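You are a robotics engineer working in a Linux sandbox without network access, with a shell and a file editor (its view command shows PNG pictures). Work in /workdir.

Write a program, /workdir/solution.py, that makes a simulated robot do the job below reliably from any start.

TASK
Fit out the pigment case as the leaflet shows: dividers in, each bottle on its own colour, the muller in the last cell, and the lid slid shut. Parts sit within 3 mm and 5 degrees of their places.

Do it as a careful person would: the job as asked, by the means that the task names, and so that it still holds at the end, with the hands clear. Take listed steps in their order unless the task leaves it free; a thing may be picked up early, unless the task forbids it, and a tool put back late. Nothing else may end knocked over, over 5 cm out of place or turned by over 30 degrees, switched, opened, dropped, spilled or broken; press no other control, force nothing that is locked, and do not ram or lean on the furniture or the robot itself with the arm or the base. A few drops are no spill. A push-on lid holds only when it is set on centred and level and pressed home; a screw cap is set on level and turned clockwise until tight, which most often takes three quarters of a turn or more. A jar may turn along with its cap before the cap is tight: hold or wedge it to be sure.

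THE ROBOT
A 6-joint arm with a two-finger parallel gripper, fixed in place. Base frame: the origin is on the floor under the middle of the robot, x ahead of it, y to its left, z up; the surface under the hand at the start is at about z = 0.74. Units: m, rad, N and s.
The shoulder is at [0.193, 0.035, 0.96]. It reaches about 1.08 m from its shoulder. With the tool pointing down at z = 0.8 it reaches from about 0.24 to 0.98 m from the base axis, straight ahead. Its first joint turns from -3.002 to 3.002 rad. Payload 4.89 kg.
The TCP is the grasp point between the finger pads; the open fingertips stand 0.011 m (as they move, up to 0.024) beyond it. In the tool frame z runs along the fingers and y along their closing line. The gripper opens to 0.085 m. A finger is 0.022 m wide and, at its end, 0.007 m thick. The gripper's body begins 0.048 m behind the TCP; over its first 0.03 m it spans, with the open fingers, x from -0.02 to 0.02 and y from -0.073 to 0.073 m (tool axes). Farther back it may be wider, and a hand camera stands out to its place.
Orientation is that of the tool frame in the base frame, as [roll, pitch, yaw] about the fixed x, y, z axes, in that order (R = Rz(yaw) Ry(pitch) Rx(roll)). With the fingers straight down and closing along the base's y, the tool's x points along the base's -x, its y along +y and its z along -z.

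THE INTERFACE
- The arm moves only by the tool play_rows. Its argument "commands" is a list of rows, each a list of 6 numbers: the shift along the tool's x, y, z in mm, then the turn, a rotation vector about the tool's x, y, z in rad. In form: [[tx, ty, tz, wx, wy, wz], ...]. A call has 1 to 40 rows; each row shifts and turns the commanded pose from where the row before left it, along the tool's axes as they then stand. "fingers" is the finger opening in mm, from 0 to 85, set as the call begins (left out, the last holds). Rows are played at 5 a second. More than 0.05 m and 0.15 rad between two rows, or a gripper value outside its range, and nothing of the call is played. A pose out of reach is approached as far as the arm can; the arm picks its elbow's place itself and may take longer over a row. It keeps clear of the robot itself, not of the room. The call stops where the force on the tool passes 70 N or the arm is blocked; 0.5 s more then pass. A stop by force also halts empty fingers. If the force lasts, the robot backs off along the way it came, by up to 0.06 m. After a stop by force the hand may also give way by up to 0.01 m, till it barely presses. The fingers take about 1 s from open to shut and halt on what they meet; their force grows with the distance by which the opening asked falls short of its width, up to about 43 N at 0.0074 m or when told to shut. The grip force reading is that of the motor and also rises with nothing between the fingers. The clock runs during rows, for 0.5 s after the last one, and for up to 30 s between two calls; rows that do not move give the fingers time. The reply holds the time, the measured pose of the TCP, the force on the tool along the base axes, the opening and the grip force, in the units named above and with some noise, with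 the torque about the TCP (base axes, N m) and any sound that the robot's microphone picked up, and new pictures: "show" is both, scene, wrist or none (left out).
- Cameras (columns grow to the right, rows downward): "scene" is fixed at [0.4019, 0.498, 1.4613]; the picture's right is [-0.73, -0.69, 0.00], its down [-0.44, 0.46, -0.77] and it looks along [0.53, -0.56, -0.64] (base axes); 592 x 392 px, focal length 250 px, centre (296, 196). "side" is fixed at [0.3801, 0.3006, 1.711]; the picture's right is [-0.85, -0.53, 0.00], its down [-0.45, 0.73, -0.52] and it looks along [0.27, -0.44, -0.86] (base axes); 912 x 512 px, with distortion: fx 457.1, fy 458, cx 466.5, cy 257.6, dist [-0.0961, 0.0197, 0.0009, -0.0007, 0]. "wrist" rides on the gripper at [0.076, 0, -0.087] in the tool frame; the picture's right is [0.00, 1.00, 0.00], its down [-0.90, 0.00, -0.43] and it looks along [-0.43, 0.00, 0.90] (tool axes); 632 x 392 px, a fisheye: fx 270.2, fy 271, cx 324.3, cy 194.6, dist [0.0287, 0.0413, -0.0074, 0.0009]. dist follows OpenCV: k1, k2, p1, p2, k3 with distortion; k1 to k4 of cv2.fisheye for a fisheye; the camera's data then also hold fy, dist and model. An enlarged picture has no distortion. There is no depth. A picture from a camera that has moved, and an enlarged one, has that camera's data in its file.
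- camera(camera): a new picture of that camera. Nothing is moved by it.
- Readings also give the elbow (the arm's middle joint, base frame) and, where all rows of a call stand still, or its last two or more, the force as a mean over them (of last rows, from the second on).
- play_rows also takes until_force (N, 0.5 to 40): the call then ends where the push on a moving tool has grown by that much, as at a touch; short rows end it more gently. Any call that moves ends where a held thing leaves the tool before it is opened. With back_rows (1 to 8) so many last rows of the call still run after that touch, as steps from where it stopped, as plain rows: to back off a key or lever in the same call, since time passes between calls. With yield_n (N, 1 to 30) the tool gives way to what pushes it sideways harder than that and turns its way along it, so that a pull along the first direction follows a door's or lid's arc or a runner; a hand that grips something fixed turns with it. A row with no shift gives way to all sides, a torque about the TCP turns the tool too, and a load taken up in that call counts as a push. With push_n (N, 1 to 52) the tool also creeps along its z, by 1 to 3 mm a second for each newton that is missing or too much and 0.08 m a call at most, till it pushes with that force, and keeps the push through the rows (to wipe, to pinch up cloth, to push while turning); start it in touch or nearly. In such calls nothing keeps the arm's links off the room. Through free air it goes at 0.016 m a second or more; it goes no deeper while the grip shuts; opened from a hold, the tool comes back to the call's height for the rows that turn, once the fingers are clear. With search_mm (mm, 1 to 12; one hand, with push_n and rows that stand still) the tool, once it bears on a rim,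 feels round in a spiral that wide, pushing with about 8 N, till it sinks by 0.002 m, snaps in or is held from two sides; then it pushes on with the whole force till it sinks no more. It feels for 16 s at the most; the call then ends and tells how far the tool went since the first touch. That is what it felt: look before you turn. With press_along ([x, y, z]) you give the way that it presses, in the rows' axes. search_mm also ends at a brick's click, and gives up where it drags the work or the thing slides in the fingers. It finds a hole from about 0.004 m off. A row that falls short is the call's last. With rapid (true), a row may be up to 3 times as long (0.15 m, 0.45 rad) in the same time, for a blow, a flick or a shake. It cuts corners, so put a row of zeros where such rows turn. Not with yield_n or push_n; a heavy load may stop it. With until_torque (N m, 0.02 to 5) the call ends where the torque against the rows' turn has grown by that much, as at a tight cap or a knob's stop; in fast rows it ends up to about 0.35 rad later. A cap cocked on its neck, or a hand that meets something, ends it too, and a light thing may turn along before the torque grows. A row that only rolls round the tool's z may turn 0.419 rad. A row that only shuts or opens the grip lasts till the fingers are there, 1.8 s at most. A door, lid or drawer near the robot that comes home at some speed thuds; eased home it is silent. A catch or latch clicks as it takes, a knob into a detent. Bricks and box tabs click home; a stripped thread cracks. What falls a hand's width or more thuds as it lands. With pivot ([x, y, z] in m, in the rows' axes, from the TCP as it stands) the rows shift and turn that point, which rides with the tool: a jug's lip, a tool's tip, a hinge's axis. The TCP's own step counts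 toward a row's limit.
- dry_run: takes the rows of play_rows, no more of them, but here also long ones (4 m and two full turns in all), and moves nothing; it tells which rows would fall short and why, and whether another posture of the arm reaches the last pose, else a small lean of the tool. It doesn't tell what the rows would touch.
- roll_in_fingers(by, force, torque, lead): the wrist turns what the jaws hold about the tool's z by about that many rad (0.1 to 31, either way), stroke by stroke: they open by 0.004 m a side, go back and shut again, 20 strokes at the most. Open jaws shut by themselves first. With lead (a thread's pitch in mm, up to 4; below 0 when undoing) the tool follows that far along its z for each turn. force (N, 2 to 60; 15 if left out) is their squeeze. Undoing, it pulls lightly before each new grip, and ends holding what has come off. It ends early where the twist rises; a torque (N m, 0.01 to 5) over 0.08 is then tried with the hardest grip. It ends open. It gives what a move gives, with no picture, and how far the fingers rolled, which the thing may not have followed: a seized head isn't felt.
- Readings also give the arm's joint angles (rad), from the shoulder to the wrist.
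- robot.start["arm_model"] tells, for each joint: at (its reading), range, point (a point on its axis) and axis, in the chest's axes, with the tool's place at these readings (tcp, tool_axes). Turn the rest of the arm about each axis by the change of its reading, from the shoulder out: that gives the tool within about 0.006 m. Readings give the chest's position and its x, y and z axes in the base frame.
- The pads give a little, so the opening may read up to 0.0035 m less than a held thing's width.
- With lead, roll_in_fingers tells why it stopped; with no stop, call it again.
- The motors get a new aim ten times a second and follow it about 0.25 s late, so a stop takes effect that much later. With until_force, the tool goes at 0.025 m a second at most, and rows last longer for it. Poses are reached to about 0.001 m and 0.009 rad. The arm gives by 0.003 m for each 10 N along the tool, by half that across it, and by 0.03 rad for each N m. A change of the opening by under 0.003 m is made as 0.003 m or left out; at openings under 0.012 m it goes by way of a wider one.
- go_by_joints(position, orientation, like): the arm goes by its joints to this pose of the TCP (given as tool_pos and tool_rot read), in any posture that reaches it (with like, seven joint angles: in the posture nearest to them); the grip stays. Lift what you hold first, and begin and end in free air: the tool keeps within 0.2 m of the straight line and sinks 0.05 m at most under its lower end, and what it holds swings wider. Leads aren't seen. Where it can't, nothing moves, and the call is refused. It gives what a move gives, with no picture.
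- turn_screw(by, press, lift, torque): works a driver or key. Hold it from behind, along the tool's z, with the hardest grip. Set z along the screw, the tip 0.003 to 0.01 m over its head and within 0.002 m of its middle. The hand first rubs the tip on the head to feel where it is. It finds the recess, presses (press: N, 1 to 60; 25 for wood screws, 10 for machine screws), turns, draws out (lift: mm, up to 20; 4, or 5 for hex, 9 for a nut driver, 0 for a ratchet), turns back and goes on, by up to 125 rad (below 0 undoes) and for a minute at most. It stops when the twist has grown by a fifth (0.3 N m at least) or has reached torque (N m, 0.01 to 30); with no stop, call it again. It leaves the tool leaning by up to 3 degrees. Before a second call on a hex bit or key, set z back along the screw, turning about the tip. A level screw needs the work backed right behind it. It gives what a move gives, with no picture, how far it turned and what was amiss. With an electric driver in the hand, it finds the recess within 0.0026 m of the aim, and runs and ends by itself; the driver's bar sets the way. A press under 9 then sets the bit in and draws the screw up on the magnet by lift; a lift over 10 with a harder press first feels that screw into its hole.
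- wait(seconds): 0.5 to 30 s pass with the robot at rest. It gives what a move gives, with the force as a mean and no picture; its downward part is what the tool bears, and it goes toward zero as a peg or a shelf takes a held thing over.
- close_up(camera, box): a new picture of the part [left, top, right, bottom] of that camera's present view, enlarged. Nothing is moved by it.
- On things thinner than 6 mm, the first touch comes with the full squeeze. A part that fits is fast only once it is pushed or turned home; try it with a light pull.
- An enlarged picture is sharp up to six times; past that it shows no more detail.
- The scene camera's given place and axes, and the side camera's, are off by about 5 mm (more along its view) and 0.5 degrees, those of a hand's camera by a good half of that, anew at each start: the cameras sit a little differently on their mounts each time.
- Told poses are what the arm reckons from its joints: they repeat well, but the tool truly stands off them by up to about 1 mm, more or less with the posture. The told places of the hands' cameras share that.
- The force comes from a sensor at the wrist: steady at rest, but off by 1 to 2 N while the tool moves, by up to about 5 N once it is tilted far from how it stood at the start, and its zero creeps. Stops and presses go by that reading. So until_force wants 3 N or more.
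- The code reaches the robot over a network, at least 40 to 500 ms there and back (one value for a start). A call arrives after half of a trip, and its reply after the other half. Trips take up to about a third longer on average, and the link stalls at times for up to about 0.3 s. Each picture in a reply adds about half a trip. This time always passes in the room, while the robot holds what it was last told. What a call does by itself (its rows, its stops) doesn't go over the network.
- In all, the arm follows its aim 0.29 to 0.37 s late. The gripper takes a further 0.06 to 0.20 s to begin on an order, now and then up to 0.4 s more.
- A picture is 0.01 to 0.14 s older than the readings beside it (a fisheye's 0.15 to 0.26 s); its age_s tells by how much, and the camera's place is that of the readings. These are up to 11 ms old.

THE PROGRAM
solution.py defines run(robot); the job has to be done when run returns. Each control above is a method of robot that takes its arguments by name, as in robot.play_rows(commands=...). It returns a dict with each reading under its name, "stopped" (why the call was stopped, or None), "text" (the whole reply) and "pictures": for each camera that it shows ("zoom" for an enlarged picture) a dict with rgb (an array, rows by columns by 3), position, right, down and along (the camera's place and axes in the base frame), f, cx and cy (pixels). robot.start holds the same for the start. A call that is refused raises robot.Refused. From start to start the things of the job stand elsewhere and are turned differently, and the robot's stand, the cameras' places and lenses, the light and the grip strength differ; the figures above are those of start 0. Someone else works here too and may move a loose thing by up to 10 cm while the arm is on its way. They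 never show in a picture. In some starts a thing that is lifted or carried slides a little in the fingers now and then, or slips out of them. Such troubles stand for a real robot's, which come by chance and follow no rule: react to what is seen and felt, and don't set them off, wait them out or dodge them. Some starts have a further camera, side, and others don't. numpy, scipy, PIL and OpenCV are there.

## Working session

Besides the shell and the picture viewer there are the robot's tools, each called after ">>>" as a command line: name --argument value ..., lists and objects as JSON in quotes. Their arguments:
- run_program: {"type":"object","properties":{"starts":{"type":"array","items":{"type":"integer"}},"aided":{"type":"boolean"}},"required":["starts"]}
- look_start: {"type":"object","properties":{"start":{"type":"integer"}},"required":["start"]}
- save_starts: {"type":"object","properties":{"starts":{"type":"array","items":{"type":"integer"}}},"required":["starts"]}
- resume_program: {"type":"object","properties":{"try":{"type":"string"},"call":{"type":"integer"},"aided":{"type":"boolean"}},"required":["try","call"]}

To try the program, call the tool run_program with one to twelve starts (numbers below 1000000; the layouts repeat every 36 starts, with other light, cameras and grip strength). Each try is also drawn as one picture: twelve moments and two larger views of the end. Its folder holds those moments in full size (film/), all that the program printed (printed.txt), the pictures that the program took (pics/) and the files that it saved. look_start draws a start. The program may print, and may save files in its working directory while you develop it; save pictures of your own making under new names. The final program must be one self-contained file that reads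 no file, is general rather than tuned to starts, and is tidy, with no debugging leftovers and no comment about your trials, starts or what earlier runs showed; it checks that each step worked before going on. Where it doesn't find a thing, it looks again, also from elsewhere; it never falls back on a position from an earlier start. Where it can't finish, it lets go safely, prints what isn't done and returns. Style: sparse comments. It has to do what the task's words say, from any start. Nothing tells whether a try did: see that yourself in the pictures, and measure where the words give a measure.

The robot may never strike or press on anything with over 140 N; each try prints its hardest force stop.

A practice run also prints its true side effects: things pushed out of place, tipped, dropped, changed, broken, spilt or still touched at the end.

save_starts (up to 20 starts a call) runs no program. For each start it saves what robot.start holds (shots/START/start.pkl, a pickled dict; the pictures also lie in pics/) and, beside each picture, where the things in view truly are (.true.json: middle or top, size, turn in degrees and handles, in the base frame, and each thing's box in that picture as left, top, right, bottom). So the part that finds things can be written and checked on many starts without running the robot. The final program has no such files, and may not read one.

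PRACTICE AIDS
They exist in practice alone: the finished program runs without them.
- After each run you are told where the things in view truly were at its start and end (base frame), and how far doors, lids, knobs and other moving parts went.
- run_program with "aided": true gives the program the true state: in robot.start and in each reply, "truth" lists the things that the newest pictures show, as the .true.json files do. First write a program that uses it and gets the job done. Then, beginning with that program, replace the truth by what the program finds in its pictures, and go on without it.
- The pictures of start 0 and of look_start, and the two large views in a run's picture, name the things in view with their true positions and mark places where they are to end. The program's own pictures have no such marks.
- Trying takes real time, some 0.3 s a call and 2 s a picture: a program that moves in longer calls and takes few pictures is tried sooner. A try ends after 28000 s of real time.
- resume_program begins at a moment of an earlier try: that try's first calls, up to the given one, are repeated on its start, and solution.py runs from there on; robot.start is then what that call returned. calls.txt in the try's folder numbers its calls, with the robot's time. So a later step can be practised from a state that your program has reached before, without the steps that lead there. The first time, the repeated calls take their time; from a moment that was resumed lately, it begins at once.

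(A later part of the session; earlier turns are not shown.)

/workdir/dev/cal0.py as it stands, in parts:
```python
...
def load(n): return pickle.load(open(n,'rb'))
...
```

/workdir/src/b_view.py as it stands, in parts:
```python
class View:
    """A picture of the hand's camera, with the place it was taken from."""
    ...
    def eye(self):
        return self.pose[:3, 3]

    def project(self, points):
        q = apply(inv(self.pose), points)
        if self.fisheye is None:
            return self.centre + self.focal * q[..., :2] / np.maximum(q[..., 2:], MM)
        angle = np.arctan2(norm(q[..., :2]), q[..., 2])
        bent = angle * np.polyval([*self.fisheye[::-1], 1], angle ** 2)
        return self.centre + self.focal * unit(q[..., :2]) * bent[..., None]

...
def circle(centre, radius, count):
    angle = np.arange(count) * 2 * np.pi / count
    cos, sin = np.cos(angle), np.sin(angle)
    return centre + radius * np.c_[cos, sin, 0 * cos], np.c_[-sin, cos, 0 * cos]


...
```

```bash
cd /workdir && cat src/c_turned.py src/d_arm.py src/e_bench.py dev/hooks.py dev/e2.py
```

```text
class Turned:
    """A solid of revolution: the origin in the middle of its foot, z along its axis."""

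    def __init__(self, profile, seams):
        self.radius, self.height = np.array(profile, float).T * MM
        self.seams = seams
        self.slope = unit(np.c_[np.diff(self.height), -np.diff(self.radius)])
        self.skin = np.concatenate([circle(Z * h, r, 16)[0] for r, h in zip(self.radius, self.height) if r])

    def unhidden(self, points, eye):
        ray = points[:, None] + unit(eye - points)[:, None] * np.arange(0.002, 0.05, 0.003)[:, None]
        width = np.interp(ray[..., 2], self.height + np.arange(len(self.height)) * 1e-9, self.radius, 0, 0)
        return (norm(ray[..., :2]) > width - 0.2 * MM).all(1)

    def outline(self, eye):
        away, bearing = np.hypot(*eye[:2]) + 1e-9, np.arctan2(eye[1], eye[0])
        lift = self.slope[:, 1] * (eye[2] - self.height[:-1]) - self.slope[:, 0] * self.radius[:-1]
        parts = []
        for i in range(1, len(self.radius) - 1):
            points, tangents = circle(Z * self.height[i], self.radius[i], int(self.radius[i] / 0.3 / MM))
            toward = points[:, :2] @ eye[:2] / self.radius[i]
            below, above = (self.slope[k, 0] * toward + lift[k] > 0 for k in (i - 1, i))
            keep = below | above if i in self.seams else below ^ above
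            parts.append((points[keep], tangents[keep]))
            if abs(lift[i]) < self.slope[i, 0] * away and self.height[i + 1] - self.height[i] > 3 * MM:
                for side in (-1, 1):
                    limb = turn(Z * (bearing + side * np.arccos(-lift[i] / self.slope[i, 0] / away)))[:3, 0]
                    a, b = (limb * self.radius[k] + Z * self.height[k] for k in (i, i + 1))
                    parts.append(line(a, b, 2 * MM / max(norm(np.cross(unit(b - a), unit(eye - a))), 0.1)))
        points, tangents = joined(parts)
        keep = self.unhidden(points, eye)
        return points[keep], tangents[keep]


class Arm:
    """The robot's moves, in terms of tool poses."""

    def __init__(self, robot):
        self.robot = robot
        self.mount, self.lean = np.eye(4), np.eye(4)
        self.note(robot.start)
        self.aim = self.pose
        self.lens = View(robot.start["pictures"]["wrist"], self.pose, self.gap, self.mount, self.lean)
        self.camera = inv(self.pose) @ self.lens.told
        model = robot.start["arm_model"]
        point, axis, tcp = (np.array(model[key]) for key in ("point", "axis", "tcp"))
        wrist = point[5] + axis[5] * ((tcp - point[5]) @ axis[5])
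        self.base = point[0] + robot.start["chest position"]
        self.side = (point[5] - point[0]) @ axis[1]
        self.length = sum(norm(np.cross(point[j] - point[i], axis[1])) for i, j in ((1, 3), (3, 4)))
        self.link, self.hand = norm(wrist - point[5]), norm(tcp - wrist)

    def note(self, reply):
        self.reply = reply
        rotation = turn(Rotation.from_euler("xyz", reply["tool_rot"]).as_rotvec())
        self.pose = shift(*reply["tool_pos"]) @ self.lean @ rotation
        self.gap = reply["finger_gap"]
        self.force = np.array(reply.get("mean force", reply["contact_force"]))
        self.torque = np.array(reply["ft_torque"])

    def correct(self, mount, lean):
        self.aim = leant(self.aim, lean @ inv(self.lean))
        self.mount, self.lean = mount, lean
        self.note(self.reply)

    def posture(self, pose):
        """How far the arm is stretched, the last joint's angle, the arm's heading and its wrist's points."""
        along = pose[:3, 2]
        wrist = pose[:3, 3] - self.hand * along - self.base
        heading = np.arctan2(wrist[1], wrist[0]) - np.arcsin(min(1, self.side / norm(wrist[:2])))
        across = np.array([-np.sin(heading), np.cos(heading), 0])
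        link = unit(np.cross(along, across))
        joint = wrist - self.link * link
        roll = np.arctan2(link @ pose[:3, 1], -link @ pose[:3, 0])
        points = [wrist, wrist + 0.05 * along, joint, joint - 0.07 * across, joint - 0.14 * across]
        return norm(joint - self.side * across), roll, heading, self.base + points

    def reaches(self, pose, spare=4 * MM):
        stretch, roll, heading, _ = self.posture(pose)
        outward, sideways, up = turn(Z * heading)[:3, :3].T @ pose[:3, 2]
        return (0.22 < stretch < self.length - spare and abs(roll) < 2.85 and abs(sideways) < 0.93
                and np.arctan2(outward, -up) > -32 * DEG)

    def outward(self, point):
        return unit((point - self.base) * (X + Y))

    def between(self, start, goal):
        """The way between two poses, as a function of 0..1, that keeps the last joint in its range."""
        ends = []
        for pose in (start, goal):
            _, roll, heading, _ = self.posture(pose)
            tilt = swing(-Z, pose[:3, 2])
            x = tilt[:3, :3].T @ pose[:3, 0]
            near = heading + np.pi - roll
            ends.append(np.r_[pose[:3, 3], rotvec(tilt), near + wrap(np.arctan2(x[1], x[0]) - near)])

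        def at(share):
            state = ends[0] + (ends[1] - ends[0]) * share
            return nudge(state[:6]) @ down(state[6])

        change = ends[1] - ends[0]
        return at, norm(change[:3]), norm(change[3:6]) + abs(change[6])

    def steps(self, goals, pace):
        poses = [self.aim]
        for goal in goals:
            at, way, angle = self.between(poses[-1], goal)
            count = max(1, int(np.ceil(way / pace)), int(np.ceil(angle / 0.14)))
            sizes = [0.25, 0.6, *[1] * count, 0.6, 0.25] if way / count > 0.012 or angle > 0.2 else [1] * count
            poses += [at(share) for share in np.cumsum(sizes) / np.sum(sizes)]
        return poses

    def move(self, *goals, pace=0.04, gap=None, feel=None):
        """Goes through the poses. With feel (N) it ends at a touch, and tells whether it did."""
        poses = self.steps(goals, pace)
        rows = [(six_of(inv(a) @ b) * [1000, 1000, 1000, 1, 1, 1]).tolist()
                for a, b in itertools.pairwise(leant(pose, inv(self.lean)) for pose in poses)]
        options = {} if gap is None else {"fingers": float(gap / MM)}
        if feel:
            options["until_force"] = feel
        for first in range(0, len(rows), 38):
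            last = min(first + 38, len(rows))
            self.note(self.robot.play_rows(commands=rows[first:last] + [[0] * 6] * 2, **options))
            stopped = self.reply["stopped"]
            if feel and stopped and "as was asked" in stopped:
                way = unit(poses[last][:3, 3] - poses[first][:3, 3])
                nearest = min(poses[first:last + 1], key=lambda pose: norm(pose[:3, 3] - self.pose[:3, 3]))
                self.aim = shift(*way * (way @ (self.pose[:3, 3] - nearest[:3, 3]))) @ nearest
                return True
            if stopped or "out of reach" in self.reply["text"]:
                self.aim = self.pose
                raise Trouble(stopped or "a move fell short")
            self.aim = poses[last]
        if not feel:
            self.aim = self.aim @ nudge(0.25 * six_of(inv(self.aim) @ self.pose))
        return False

    def grip(self, gap):
        self.note(self.robot.play_rows(commands=[[0] * 6] * 4, fingers=float(gap / MM)))

    def rest(self):
        self.note(self.robot.wait(seconds=0.5))

    def picture(self, point=None, half=0.0):
        """The hand camera's whole view, or an enlarged one that spans half around a point."""
        if point is None:
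            picture = self.robot.camera(camera="wrist")["pictures"]["wrist"]
        else:
            self.lens.pose = self.pose @ self.camera
            size = np.array(self.lens.rgb.shape[1::-1])
            radius = min(np.arctan(half / norm(point - self.lens.eye)) * self.lens.focal[0], size[1] / 2)
            middle = np.clip(self.lens.project(point), 20, size - 20)
            reach = np.minimum(radius, np.minimum(middle, size - middle))
            frame = np.r_[middle - reach, middle + reach].astype(int).tolist()
            picture = self.robot.close_up(camera="wrist", box=frame)["pictures"]["zoom"]
        return View(picture, self.pose, self.gap, self.mount, self.lean)

    def viewpoint(self, point, away, slant=10 * DEG, yaw=0.0):
        """A tool pose from which the camera sees a point from above, slanted as far as the reach needs."""
        out = self.outward(point)
        hinge = np.cross(out, Z)
        for angle in np.arange(slant, 65 * DEG, 5 * DEG):
            pose = turn(hinge * max(0, angle - 20 * DEG * np.cos(yaw))) @ down(np.arctan2(-out[1], -out[0]) + yaw)
            eye = point + away * turn(hinge * angle)[:3, 2]
            pose = placed(pose, eye - pose[:3, :3] @ self.camera[:3, 3])
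            if self.reaches(pose, 0.01):
                return pose
        raise Trouble("a place cannot be looked at")


RACKS = {"long": shift(0, -0.145, -0.005), "near": shift(0.345, -0.02, -0.005),
         "middle": shift(0.345, 0.03, -0.005), "far": shift(0.345, 0.08, -0.005)}
LID_REST = shift(0.29, -0.12, 0.003)


def fixtures():
    """The table, the room's walls, the leaflet, the board, the case and the racks, in the case's frame."""
    (ix, iy), (ox, oy) = INNER, OUTER
    blocks = [box((-2, 2), (-2, 2), (-1, TABLE)), box((0.67, 2), (-2, 2), (-1, 2)), box((-2, 2), (0.34, 2), (-1, 2)),
              box((-0.182, 0.242), (-0.003, 0.02), (0, 0.305), shift(0, 0.124, TABLE) @ turn(-X * 28 * DEG)),
              box((-0.37, 0.43), (-0.19, 0.11), (TABLE, BOARD)), box((-0.124, 0.124), (-0.071, 0.071), (BOARD, 0)),
              box((-ox, ox), (iy, oy), (0, RIM)), box((-ox, ox), (-oy, -iy), (0, RIM)),
              box((-ox, -ix), (-oy, oy), (0, RIM)), box((ix, ox), (-oy, oy), (0, SILL))]
    for name, rack in RACKS.items():
        half = 0.076 if name == "long" else 0.04
        blocks.append(box((-half, half), (-0.0115, 0.0115), (-0.003, 0.01), rack))
    return blocks


def hand_points(gap):
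    parts = []
    for i, block in enumerate(hand_boxes(gap)):
        ends = corners(block)
        parts += [ends] + [line(ends[a], ends[b], 0.005 if i < 4 else 0.018)[0]
                           for a in range(8) for b in range(a) if a ^ b in (1, 2, 4)]
    return np.concatenate(parts)


class Bench:
    """What stands on the table, and free ways over it."""

    def __init__(self, arm, case):
        self.arm, self.case = arm, case
        self.fixtures = fixtures()
        self.things = {}
        self.hands = {}

    def gaps(self, points, ignore=()):
        local = apply(inv(self.case), points)
        return np.min([distance(block, local) for block in self.fixtures]
                      + [shape.distance(apply(inv(pose), points))
                         for name, (shape, pose) in self.things.items() if name not in ignore], 0)

    def clearance(self, pose, gap, ignore=()):
        key = round(gap / MM)
        if key not in self.hands:
            self.hands[key] = hand_points(gap)
        gaps = self.gaps(np.r_[self.arm.posture(pose)[3], apply(pose, self.hands[key])], ignore)
        return min(gaps[:5].min() - 0.075, gaps[5:].min())

    def overhead(self, pose, hang, rise):
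        """A reachable pose above this one, with the hand and its load higher than the case."""
        lowest = apply(pose, np.r_[hand_points(self.arm.gap), hang])[:, 2].min()
        pose = shift(z=max(0, self.case[2, 3] + RIM + 0.02 + rise - lowest)) @ pose
        for _ in range(40):
            if self.arm.posture(pose)[0] < self.arm.length - 6 * MM:
                break
            pose = shift(*-0.004 * self.arm.outward(pose[:3, 3])) @ pose
        return pose

    def travel(self, goal, load=np.zeros((0, 3)), gap=None):
        """Up, across and down to the goal; load holds points of what is carried, in the tool's frame."""
        arm = self.arm
        for rise in (0, 0.03, 0.07, 0.12, 0.18):
            first, last = self.overhead(arm.aim, load, rise), self.overhead(goal, load, rise)
            way = [arm.between(first, last)[0](share) for share in np.linspace(0, 1, 13)]
            if all(self.clearance(pose, max(arm.gap, gap or 0)) > 0.012 for pose in way[1:-1]):
                break
        else:
            raise Trouble("no free way for the hand")
        farthest = max(way, key=lambda pose: arm.posture(pose)[0])
        over = arm.posture(farthest)[0] - arm.length + 4 * MM
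        bend = [shift(*-(2 * over + 0.01) * arm.outward(farthest[:3, 3])) @ farthest] if over > 0 else []
        stops = [arm.aim, first, *bend, last, goal]
        arm.move(*[b for a, b in itertools.pairwise(stops) if b is goal or not np.allclose(a, b)],
                 pace=0.03 if len(load) else 0.045, gap=gap)


def find_case(arm):
    """Looks for the case, sets the camera right on it, and returns the bench."""
    height = TABLE_HEIGHT - TABLE
    heading = np.arctan2(*arm.outward(arm.pose[:3, 3])[1::-1])
    headings = sorted((-0.9, -0.25, 0.25, 0.75), key=lambda angle: abs(angle - heading)) + [-1.45, 1.35]
    for radius, angle in itertools.product((0.6, 0.48), headings):
        lookout = shift(*arm.base[:2], height + 0.38) @ turn(Z * angle) @ shift(radius) @ down(np.pi)
        arm.move(placed(arm.aim, [*arm.aim[:2, 3], lookout[2, 3]]), lookout, gap=0.085)
        view = arm.picture()
        case = spot_case(view, height)
        if case is None:
            continue
        bench = Bench(arm, case)
        bench.travel(arm.viewpoint(case[:3, 3], 0.3))
        view = arm.picture(apply(case, Z * 0.03), 0.16)
        nearer = spot_case(view, height)
        if nearer is None:
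            continue
        bench.case, _ = fit(case_outline, nearer, [view], [0.01, 0.01, 0.002, 1e-6, 1e-6, 0.05], (8, 4, 2))
        views = [view]
        for x, y, yaw, tilt in ((0.07, -0.02, -90, 0), (-0.07, -0.02, -90, 0), (-0.12, -0.03, -170, 20),
                                (0, -0.05, -190, -20), (0, -0.12, -90, 15), (0.12, -0.03, -10, 20),
                                (0, 0.0, 10, -20)):
            pose = bench.case @ down(yaw * DEG) @ turn(-Y * tilt * DEG)
            pose = placed(pose, apply(bench.case, [x, y, 0.25]) - pose[:3, :3] @ arm.camera[:3, 3])
            bench.travel(bench.overhead(pose, np.zeros((0, 3)), 0))
            views.append(arm.picture(apply(bench.case, Z * 0.04), 0.14))
        try:
            mount, lean, bench.case = calibrate(views, bench.case)
        except Trouble:
            continue
        arm.correct(mount, lean)
        return bench
    raise Trouble("the case is not found")

import pickle, time as _time
np.set_printoptions(suppress=True, linewidth=220, precision=2)
LOG = open('log.txt', 'w')
STATE = {'n': 0, 'calls': 0}
def log(*a): print(f"[{STATE['calls']}]", *a, file=LOG, flush=True)
_vinit = View.__init__
def _view_init(self, picture, tool, gap, mount, lean):
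    _vinit(self, picture, tool, gap, mount, lean)
    self.n = STATE['n']; STATE['n'] += 1
    p = dict(picture); p['rgb'] = cv2.imencode('.png', picture['rgb'])[1]
    pickle.dump((p, tool, gap, mount, lean, STATE.get('truth'), STATE.get('bench') and STATE['bench'].case), open(f'v{self.n:03d}.pkl', 'wb'))
    log('view', self.n)
View.__init__ = _view_init
_binit = Bench.__init__
def _bench_init(self, *a):
    _binit(self, *a); STATE['bench'] = self
Bench.__init__ = _bench_init
class Spy:
    def __init__(self, robot):
        self._r = robot; self.start = robot.start; self.Refused = robot.Refused
    def __getattr__(self, name):
        def call(**kw):
            r = getattr(self._r, name)(**kw); STATE['calls'] += 1
            if r.get('truth') is not None: STATE['truth'] = r['truth']
            if 'tool_pos' in r:
                extra = [l for l in r['text'].split('\n') if l.split(':')[0] not in ('time','tool_pos','tool_rot','contact_force','ft_torque','finger_gap','finger_force','joint angles','elbow','chest position','chest axes','mean force',"joints allow a turn about the tool's z of")]
                log('   .', name, len(kw.get('commands', [])), {k: (round(v,1) if isinstance(v,float) else v) for k, v in kw.items() if k != 'commands'}, r['tool_pos'], 'F', r.get('mean force', r['contact_force']), 'T', r['ft_torque'], 'g', r['finger_gap'], r['finger_force'], [e[:40] if 'as was asked' in e else e for e in extra] or '')
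            return r
        return call
def run(robot):
    arm=Arm(Spy(robot)); t=_time.process_time()
    bench=find_case(arm)
    log('case',six_of(bench.case)*1000,'mount',six_of(arm.mount)*1000,'lean',six_of(arm.lean)*1000,_time.process_time()-t)
    T={}
    for u,v in ((-0.28,0.03),(-0.2,-0.17),(0.25,-0.1)):
        bench.travel(arm.viewpoint(apply(bench.case,[u,v,0]),0.38,20*DEG),gap=0.04)
        w=arm.picture(); log('survey',w.n)
        for t in STATE['truth']: T[t['name']]=t
    for n,t in T.items():
        if 'bottle' in n or 'muller' in n:
            if t['tilt']>0 or n[:4] in ('ston','vine','chal'):
                bench.travel(arm.viewpoint(np.array(t['centre']),0.24))
                w=arm.picture(np.array(t['centre']),0.12); log('close',w.n,n)
```

```bash
cd /workdir && for s in 0 2 4 5 9 19 27 29; do echo == $s; grep -E '\] (case|survey|close)' runs/010_start$s/log.txt; done; ls runs/010_start0; cat dev/mont.py; head -c 1500 runs/010_start0/log.txt
```

```text
== 0
[18] case [  749.46  -219.05   760.31     0.      -0.   -1570.7 ] mount [-0.14 -0.31 -3.91  3.74 -0.16 -3.01] lean [ 0.    0.    0.    0.8  -1.66  0.  ] 0.9772126459999999
[20] survey 10
[22] survey 11
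[24] survey 12
[26] close 13 ultramarine bottle
[28] close 14 malachite bottle
[30] close 15 vine black bottle
[32] close 16 chalk white bottle
[34] close 17 stone muller
== 2
[18] case [  849.06  -270.01   759.89    -0.       0.   -1572.2 ] mount [-1.23  1.16  1.42  1.5   1.43 -2.19] lean [ 0.    0.    0.    3.06 -3.24  0.  ] 0.970580894
[20] survey 10
[22] survey 11
[24] survey 12
[26] close 13 ultramarine bottle
[28] close 14 yellow ochre bottle
[30] close 15 cinnabar bottle
[32] close 16 vine black bottle
[34] close 17 chalk white bottle
[36] close 18 stone muller
== 4
[18] case [  699.66  -169.02   759.94     0.      -0.   -1569.66] mount [-0.27  0.79 -0.61  6.59  1.29 -2.74] lean [ 0.    0.    0.    1.53 -1.47  0.  ] 0.9528584680000001
[20] survey 10
[22] survey 11
[24] survey 12
[26] close 13 cinnabar bottle
[28] close 14 vine black bottle
[30] close 15 chalk white bottle
[32] close 16 stone muller
== 5
[18] case [  799.62  -219.85   760.02    -0.       0.   -1571.71] mount [ 0.63 -0.07 -0.91  0.55 -3.14  1.32] lean [ 0.    0.    0.    0.96 -1.77  0.  ] 0.9543317170000001
[20] survey 10
[22] survey 11
[24] survey 12
[26] close 13 ultramarine bottle
[28] close 14 malachite bottle
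[30] close 15 cinnabar bottle
[32] close 16 vine black bottle
[34] close 17 chalk white bottle
[36] close 18 stone muller
== 9
[18] case [  516.02  -614.06   760.41    -0.       0.   -2357.79] mount [ 0.25  3.09  1.71 -2.62  0.22 -3.84] lean [ 0.    0.    0.   -0.51 -2.05  0.  ] 0.963470916
[20] survey 10
[22] survey 11
[24] survey 12
[26] close 13 malachite bottle
[28] close 14 yellow ochre bottle
[30] close 15 vine black bottle
[32] close 16 chalk white bottle
[34] close 17 violet earth bottle
[36] close 18 stone muller
== 19
[18] case [  699.34  -219.5    759.9      0.       0.   -1571.37] mount [-3.77 -2.07  3.26 -3.08 -7.31 -0.07] lean [ 0.    0.    0.   -0.2  -3.44  0.  ] 0.955377676
[20] survey 10
[22] survey 11
[24] survey 12
[26] close 13 ultramarine bottle
[28] close 14 cinnabar bottle
[30] close 15 vine black bottle
[32] close 16 chalk white bottle
[34] close 17 violet earth bottle
[36] close 18 stone muller
== 27
[18] case [ 543.5   446.33  759.99   -0.     -0.   -785.38] mount [-0.68  0.23 -2.65  3.1   1.94  6.65] lean [ 0.    0.    0.    1.21 -2.43  0.  ] 0.9590616810000001
[20] survey 10
[22] survey 11
[24] survey 12
[26] close 13 ultramarine bottle
[28] close 14 vine black bottle
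[30] close 15 chalk white bottle
[32] close 16 stone muller
== 29
[18] case [  899.28   -69.01   760.08    -0.      -0.   -1569.36] mount [ 2.37  3.04  2.97  0.19 -1.2   2.48] lean [ 0.    0.    0.    4.12 -2.97  0.  ] 0.9468783079999998
[20] survey 10
[22] survey 11
[24] survey 12
[26] close 13 yellow ochre bottle
[28] close 14 cinnabar bottle
[30] close 15 vine black bottle
[32] close 16 chalk white bottle
[34] close 17 stone muller
calls.txt
film
film.png
log.txt
pics
printed.txt
solution.py
v000.pkl
v001.pkl
v002.pkl
v003.pkl
v004.pkl
v005.pkl
v006.pkl
v007.pkl
v008.pkl
v009.pkl
v010.pkl
v011.pkl
v012.pkl
v013.pkl
v014.pkl
v015.pkl
v016.pkl
v017.pkl
import sys
from PIL import Image, ImageDraw
def mont(files,out,cols=2,size=None,gamma=1.0):
    ims=[Image.open(f).convert('RGB') for f in files]
    if size: ims=[i.resize((size,int(i.height*size/i.width)),Image.LANCZOS) for i in ims]
    if gamma!=1: ims=[i.point(lambda v:int(255*(v/255)**gamma)) for i in ims]
    w=max(i.width for i in ims);h=max(i.height for i in ims)
    rows=(len(ims)+cols-1)//cols
    W=Image.new('RGB',(w*cols,h*rows))
    d=ImageDraw.Draw(W)
    for k,i in enumerate(ims):
        W.paste(i,(w*(k%cols),h*(k//cols))); d.text((w*(k%cols)+3,h*(k//cols)+3),files[k][-28:],fill=(255,255,0))
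    W.save(out)
if __name__=='__main__':
    mont(sys.argv[4:],'/workdir/pics/m.png',int(sys.argv[1]),int(sys.argv[2]) or None,float(sys.argv[3]))
[0] view 0
[1]    . play_rows 19 {'fingers': 85.0} [0.4326, -0.4702, 1.1394] F [0.19, -0.07, -0.06] T [0.02, 0.04, 0.0] g 0.0851 0.2 
[2] view 1
[3]    . play_rows 18 {} [0.775, -0.2302, 0.9683] F [0.13, -0.25, 0.2] T [0.04, -0.02, 0.0] g 0.0851 0.2 
[4] view 2
[5]    . play_rows 10 {} [0.8087, -0.2903, 0.9207] F [-0.07, -0.16, -0.05] T [0.01, -0.01, -0.01] g 0.0851 0.1 
[6] view 3
[7]    . play_rows 11 {} [0.8089, -0.1503, 0.9203] F [0.28, -0.35, -0.27] T [0.07, 0.01, -0.01] g 0.0851 0.2 
[8] view 4
[9]    . play_rows 20 {} [0.739, -0.2001, 0.9515] F [-0.13, -0.64, 0.58] T [0.11, 0.0, 0.01] g 0.0851 0.0 
[10] view 5
[11]    . play_rows 15 {} [0.6942, -0.261, 0.8996] F [0.1, 0.41, 0.2] T [-0.03, 0.04, 0.0] g 0.0851 0.1 
[12] view 6
[13]    . play_rows 23 {} [0.7288, -0.2197, 0.9436] F [-0.45, -0.78, 0.42] T [0.1, -0.09, 0.03] g 0.0851 0.0 
[14] view 7
[15]    . play_rows 20 {} [0.7396, -0.2392, 0.9519] F [0.1, 0.22, 0.08] T [-0.03, 0.05, -0.02] g 0.0851 0.0 
[16] view 8
[17]    . play_rows 15 {} [0.745, -0.1783, 0.899] F [-0.25, -1.1, 0.95] T [0.16, -0.03, 0.02] g 0.0851 0.1 
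[18] view 9
[18] case [  749.46  -219.05   760.31     0.      -0.   -1570.7 ] mount [-0.14 -0.31 -3.91  3.74 -0.16 -3.01] lean [ 0.    0.    0.    0.8  -1.66  0.  ] 0.9772126459999999
[19]    . play_rows 22 {'fingers': 40.0} [0.7258, 0.0562, 1.03] F [0.17, 0.03, -0.3] T [0.0, -0.01, -0.01] g 0.0396 0.0 
[20] view 10
[20] survey 10
[21]    . play_rows 12 {'fingers': 40.0} [0.526, -0.0172, 1.0303] F [0.12,
```

```bash
cd /workdir && cat dev/kin.py dev/t1.py dev/t3.py; python3 -c "
import json
print(json.dumps(json.load(open('shots/0/pics/000_scene.true.json')))[:3500])" ; ls shots/0 shots/0/pics
```

```text
import numpy as np, pickle, json, glob
from scipy.spatial.transform import Rotation as Rot
def ik(p,R):
    z=R[:,2]; W=p-0.242*z-np.array([0.06,0,0.96])
    q1=np.arctan2(W[1],W[0])-np.arcsin(0.134/np.hypot(W[0],W[1]))
    e=np.array([np.cos(q1),np.sin(q1),0]); n=np.array([-e[1],e[0],0])
    a=np.cross(z,n); a/=np.linalg.norm(a)
    J=W-0.1*a
    return np.hypot(J@e,J[2])
def truth(s):
    T={}
    for f in glob.glob(f'/workdir/shots/{s}/pics/*.true.json'):
        for t in json.load(open(f))['things']: T[(t['name'],tuple(t['centre']))]=t
    return list(T.values())
def case(s):
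    t=[t for t in truth(s) if t['name']=='long divider'][0]
    y=np.radians(t['yaw']); K=Rot.from_euler('z',y).as_matrix()
    o=np.array(t['centre'])+K@[0,0.145,0]; o[2]=0
    return o,K
def down(yaw):
    c, s = np.cos(yaw), np.sin(yaw)
    return np.array([[c, s, 0], [s, -c, 0], [0, 0, -1.0]])
if __name__=='__main__':
    seen=set()
    for s in range(36):
        o,K=case(s)
        key=(tuple(o.round(2)),round(K[0,0],1))
        if key in seen: continue
        seen.add(key)
        out=f'{s:2d} {o[:2].round(2)} '
        for v in (-0.02,0.03,0.08):
            tip=o+K@[0.345-0.025,v,0.777]
            R=K@down(np.pi); out+=f'| vert {ik(tip-0.024*R[:,2],R):.3f} '
            best=None
            for roll in range(0,30):
                r=[]
                for t in range(0,61,5):
                    R=K@Rot.from_euler('x',roll,degrees=True).as_matrix()@Rot.from_euler('y',-t,degrees=True).as_matrix()@down(0)
                    tip=o+K@[0.345-0.04,v,0.778]
                    r.append((ik(tip-0.024*R[:,2],R),t))
                if min(r)[0]<0.814: best=(roll,[t for d,t in r if d<0.814][0]);break
            out+=str(best)
        print(out)
import pickle,sys,json,time
sys.path.insert(0,'/workdir/dev')
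import kin
exec(open('src/a_geom.py').read()+open('src/b_view.py').read())
np.set_printoptions(suppress=True,linewidth=200,precision=2)
def true_case(s):
    o,K=kin.case(s); T=np.eye(4); T[:3,:3]=K; T[:3,3]=o+[0,0,.76]; return T
def pv(f,mount=np.eye(4),gap=0.085):
    p=pickle.load(open(f,'rb')); T=np.eye(4); T[:3,3],T[:3,:3]=p.get('tool',(np.zeros(3),np.eye(3))); return View(p,T,gap,mount,np.eye(4))
if __name__=='__main__':
  for s in (4,8):
    K=true_case(s); vs=[pv(f'runs/008_start{s}/cz{i}.pkl') for i in range(15)]
    t=time.time(); m,c=calibrate(vs,K); print(time.time()-t,six_of(m)*1000,six_of(inv(K)@c)*1000)
    for v in vs:
        v.pose=v.told@m
        p,sh=fit(case_outline,c,[v],[.01]*3+[.02]*3,(2.5,1.2,1.2)); print('  ',six_of(inv(c)@p)*1000,round(sh,2),round(case_likeness(v,c),2))
        v.pose=v.told
    for idx in ([1,2,4,6,9,13,14],[1,2,4,7,8,14]):
        m,c=calibrate([vs[i] for i in idx],K); print(six_of(m)*1000,six_of(inv(K)@c)*1000)
  out=[]
  for s in range(40):
    st=pickle.load(open(f'shots/{s}/start.pkl','rb')); T=shift(*st['tool_pos']); T[:3,:3]=Rotation.from_euler('xyz',st['tool_rot']).as_matrix()
    v=View(st['pictures']['wrist'],T,.085,np.eye(4)); c=spot_case(v,.76); K=true_case(s)
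    out.append(f'{s}:{case_likeness(v,K):.2f}'+('' if c is None else str((six_of(inv(K)@c)*1000)[[0,1,5]].round(0))))
  print(' '.join(out))
exec(open('dev/t1.py').read().split("if __name__")[0]); exec(open('src/c_turned.py').read())
K=true_case(4); vs=[pv(f'runs/008_start4/cz{i}.pkl') for i in range(15)]; m,c=calibrate(vs,K)
def overlay(v,pts,name,g=.7):
    im=(255*(v.rgb/255)**g).astype(np.uint8)[...,::-1].copy()
    for u in v.project(pts): cv2.circle(im,tuple(int(q) for q in np.clip(u*16,-1e6,1e6)),16,(255,0,255),-1,cv2.LINE_AA,4)
    cv2.imwrite(name,im)
for key,mk,x,seams,pose in (('y',lambda x:[(0,0),(x[0],0),(x[1],x[2]),(x[1],x[3]),(x[4],x[5]),(12.5,x[7]),(12.5,x[8]),(x[9],x[8]),(x[10],x[11]),(x[12],52),(0,52)],[20.5,22,2,27,20,30,12.5,33.5,37.5,11,11,51,10],(7,),shift(.538,-.024,.752)),
   ('m',lambda x:[(0,0),(x[0],0),(x[1],x[2]),(x[3],x[4]),(x[5],x[6]),(x[7],x[8]),(x[9],52),(0,52)],[21,22,5,20,12,10,25,11,50,9.5],(),shift(.449,.195,.757)@turn(Y*-106*DEG)@shift(z=-.026))):
    V=[pv(f'runs/009_start4/{key}{i}.pkl',m) for i in range(4)]; x=np.array(x,float)
    def cost(x,pose):
        S=Turned(mk(x),seams); e=[]
        for v in V:
            p,t=S.outline(apply(inv(pose),v.eye)); n,mi,st=v.edges(apply(pose,p),t@pose[:3,:3].T,.002); e+=list(mi[st>.03])
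        return np.mean(np.log1p((np.array(e)/.0003)**2))
    pose,sh=fit(Turned(mk(x),seams).outline,pose,V,[.005,.005,.005 if key=='m' else 1e-6]+[.1,.1,1e-4],(5,3,2,1))
    for st in (1,1,.5,.5,.5,.25,.25,.25):
        for i in range(len(x)):
            x=min([x+np.eye(len(x))[i]*d for d in (0,-st,st)],key=lambda y:cost(y,pose))
        pose,sh=fit(Turned(mk(x),seams).outline,pose,V,[.005,.005,.005 if key=='m' else 1e-6]+[.1,.1,1e-4],(2,1))
    print([tuple(float(a) for a in q) for q in mk(x)],sh,cost(x,pose),apply(pose,Z*.026)*1000,np.arccos(pose[2,2])/DEG)
    for i in (0,1,2): overlay(V[i],apply(pose,Turned(mk(x),seams).outline(apply(inv(pose),V[i].eye))[0]),f'pics/o{key}{i}.png')
def wire(b):
    C=corners(b); return np.concatenate([line(C[i],C[j],.002)[0] for i in range(8) for j in range(i) if bin(i^j).count('1')==1])
for i,f in enumerate(['006_start2/gside','007_start2/g22w','009_start4/gside0']):
    v=pv(f'runs/{f}.pkl',gap=.022); overlay(v,apply(v.tool,np.concatenate([wire(b) for b in hand_boxes(.022)[:11 if i==1 else 99]])),f'pics/og{i}.png',.5)
v=pv('runs/009_start4/high.pkl',m)
fl,_=v.plan_view(c@shift(z=TABLE),np.arange(-.8,1.0,.003),np.arange(.6,-.7,-.003)); fl=fl.astype(np.uint8)[...,::-1].copy()
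for t in np.arange(-.8,1,.2): fl[::4,int((t+.8)/.003)]=255
for t in np.arange(.6,-.7,-.2): fl[int((.6-t)/.003),::4]=255
cv2.imwrite('pics/ot.png',fl)
K2=true_case(2)
leaf=box((-.18,.24),(-.002,.002),(0,.28),shift(0,.124,TABLE)@turn(-X*20*DEG))
v=pv('runs/004_start2/leaf1.pkl'); overlay(v,apply(K2,wire(leaf)),'pics/ol1.png')
st=pickle.load(open('shots/8/start.pkl','rb')); v=View(st['pictures']['scene'],np.eye(4),.085,np.eye(4)); overlay(v,apply(true_case(8),wire(leaf)[::6]),'pics/ol2.png')
{"time_s": 0.0, "things": [{"name": "long divider", "centre": [0.604, -0.22, 0.772], "size": [0.214, 0.005, 0.034], "yaw": -90.0, "tilt": 0, "foot_top_z": [0.755, 0.789], "box": [371, 208, 401, 244]}, {"name": "short divider", "centre": [0.829, -0.565, 0.772], "size": [0.108, 0.005, 0.034], "yaw": -90.0, "tilt": 0, "foot_top_z": [0.755, 0.789], "box": [373, 160, 385, 174]}, {"name": "short divider", "centre": [0.779, -0.565, 0.772], "size": [0.108, 0.005, 0.034], "yaw": -90.0, "tilt": 0, "foot_top_z": [0.755, 0.789], "box": [382, 164, 394, 178]}, {"name": "short divider", "centre": [0.729, -0.565, 0.772], "size": [0.108, 0.005, 0.034], "yaw": -90.0, "tilt": 0, "foot_top_z": [0.755, 0.789], "box": [391, 167, 404, 182]}, {"name": "ultramarine bottle", "centre": [0.537, 0.031, 0.771], "size": [0.044, 0.044, 0.052], "yaw": 8.0, "tilt": 22, "foot_top_z": [0.738, 0.805], "box": [358, 271, 375, 288]}, {"name": "malachite bottle", "centre": [0.881, 0.035, 0.771], "size": [0.044, 0.044, 0.052], "yaw": -120.0, "tilt": 21, "foot_top_z": [0.736, 0.806], "box": [283, 217, 296, 232]}, {"name": "yellow ochre bottle", "centre": [0.666, 0.146, 0.778], "size": [0.044, 0.044, 0.052], "yaw": -141.0, "tilt": 0, "foot_top_z": [0.752, 0.804], "box": [305, 268, 319, 286]}, {"name": "cinnabar bottle", "centre":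 [0.787, 0.042, 0.778], "size": [0.044, 0.044, 0.052], "yaw": -86.0, "tilt": 0, "foot_top_z": [0.752, 0.804], "box": [299, 230, 312, 246]}, {"name": "vine black bottle", "centre": [0.921, 0.118, 0.76], "size": [0.044, 0.044, 0.052], "yaw": -101.0, "tilt": 113, "foot_top_z": [0.723, 0.798], "box": [259, 226, 274, 239]}, {"name": "chalk white bottle", "centre": [0.566, 0.208, 0.76], "size": [0.044, 0.044, 0.052], "yaw": 170.0, "tilt": 113, "foot_top_z": [0.723, 0.798], "box": [316, 302, 336, 326]}, {"name": "violet earth bottle", "centre": [0.613, 0.046, 0.778], "size": [0.044, 0.044, 0.052], "yaw": 155.0, "tilt": 0, "foot_top_z": [0.752, 0.804], "box": [337, 258, 352, 276]}, {"name": "stone muller", "centre": [0.637, -0.044, 0.778], "size": [0.044, 0.044, 0.052], "yaw": 69.0, "tilt": 0, "foot_top_z": [0.752, 0.804], "box": [347, 239, 360, 255]}, {"name": "sliding lid", "centre": [0.629, -0.51, 0.773], "size": [0.222, 0.108, 0.026], "yaw": -90.0, "tilt": 0, "foot_top_z": [0.76, 0.786], "box": [390, 175, 434, 208]}]}
shots/0:
pics
start.pkl

shots/0/pics:
000_scene.json
000_scene.png
000_scene.true.json
000_side.json
000_side.png
000_side.true.json
000_wrist.json
000_wrist.png
000_wrist.true.json
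```

```bash
cd /workdir && cat > dev/lib.py <<'EOF'
import pickle,sys,json,time,glob
sys.path.insert(0,'/workdir/dev')
import kin
exec(''.join(open(f).read() for f in sorted(glob.glob('/workdir/src/*.py'))))
np.set_printoptions(suppress=True,linewidth=220,precision=2)
def load(run,n):
    p,tool,gap,mount,lean,truth,case=pickle.load(open(f'/workdir/runs/{run}/v{n:03d}.pkl','rb'))[:7]
    p=dict(p); p['rgb']=cv2.imdecode(p['rgb'],1)
    v=View(p,tool,gap,mount,lean); v.truth=truth; v.case=case; return v
def true_case(s):
    o,K=kin.case(s%36); T=np.eye(4); T[:3,:3]=K; T[:3,3]=o+[0,0,.76]; return T
def img(v,g=.8): return (255*(v.rgb/255)**g).astype(np.uint8)[...,::-1].copy()
def dots(im,v,pts,col=(255,0,255),r=12):
    if len(pts)==0: return im
    for u in v.project(pts): cv2.circle(im,tuple(int(q) for q in np.clip(u*16,-1e6,1e6)),r,col,-1,cv2.LINE_AA,4)
    return im
def sheet(ims,cols,w=None,name='pics/m.png'):
    if w: ims=[cv2.resize(i,(w,int(i.shape[0]*w/i.shape[1])),interpolation=cv2.INTER_AREA if w<i.shape[1] else cv2.INTER_CUBIC) for i in ims]
    H=max(i.shape[0] for i in ims);W=max(i.shape[1] for i in ims)
    out=np.zeros((H*((len(ims)+cols-1)//cols),W*cols,3),np.uint8)
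    for k,i in enumerate(ims): out[H*(k//cols):H*(k//cols)+i.shape[0],W*(k%cols):W*(k%cols)+i.shape[1]]=i
    cv2.imwrite('/workdir/'+name,out)
EOF
python3 -c "
exec(open('dev/lib.py').read())
sheet([img(load(f'010_start{s}',n),.9) for s in (0,9) for n in (10,11,12)],3)
"
```

```text
(no output)
```

View /workdir/pics/m.png

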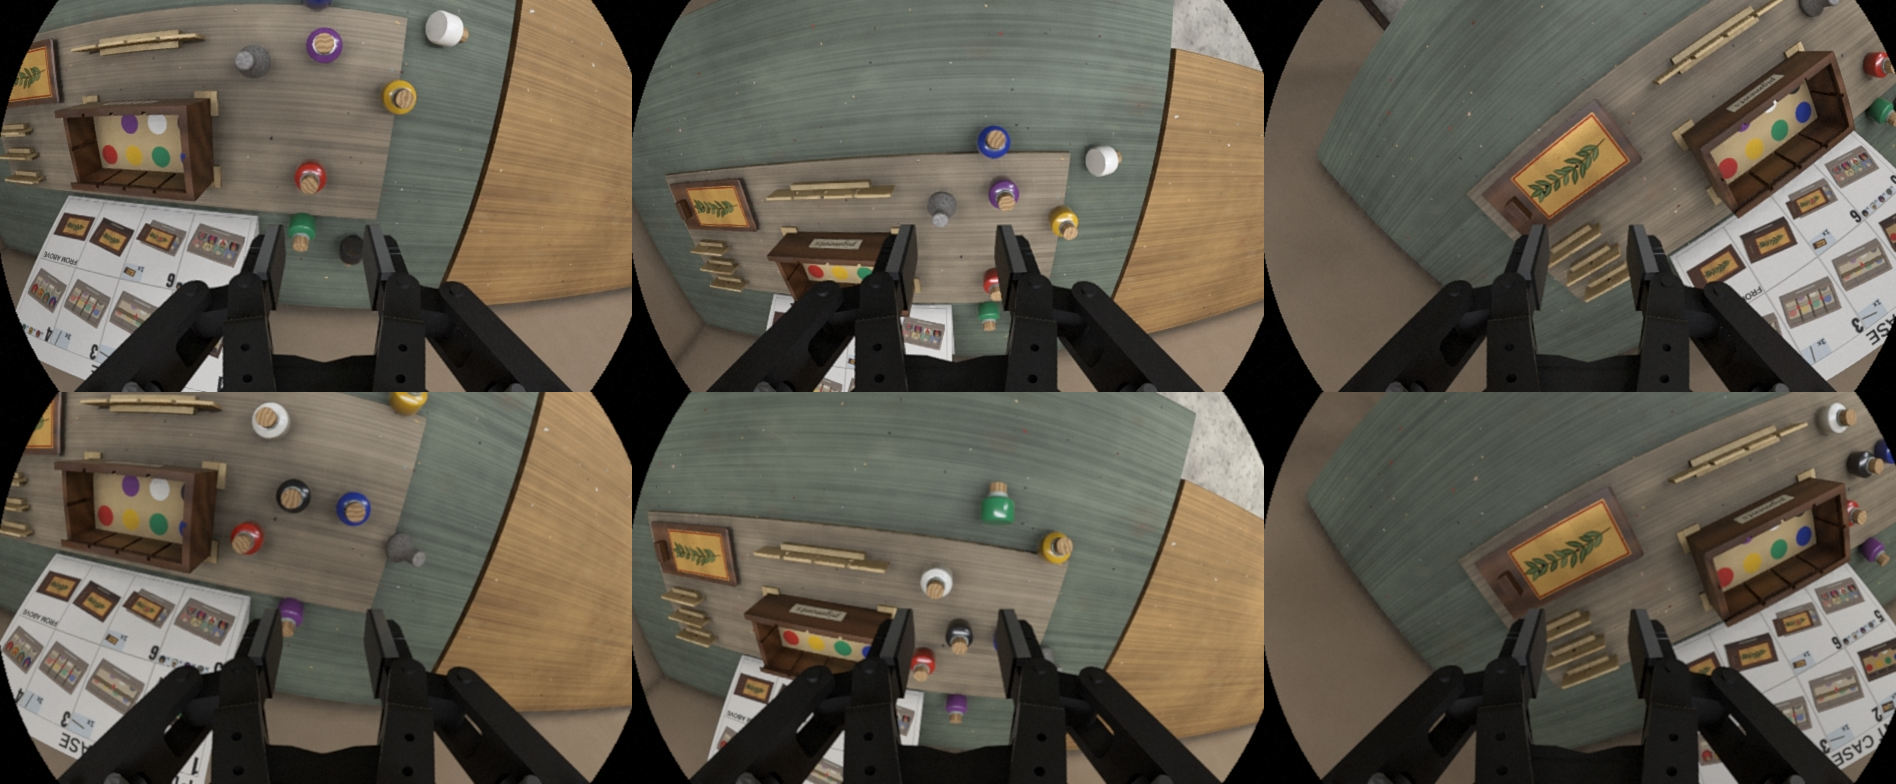

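```bash
cd /workdir && python3 -c "
exec(open('dev/lib.py').read())
L=[(0,14),(0,15),(0,16),(2,13),(2,14),(2,18),(5,13),(5,15),(9,17),(9,18),(19,14),(29,13)]
sheet([img(load(f'010_start{s}',n),.9) for s,n in L],4,470)
"
```

```text
(no output)
```

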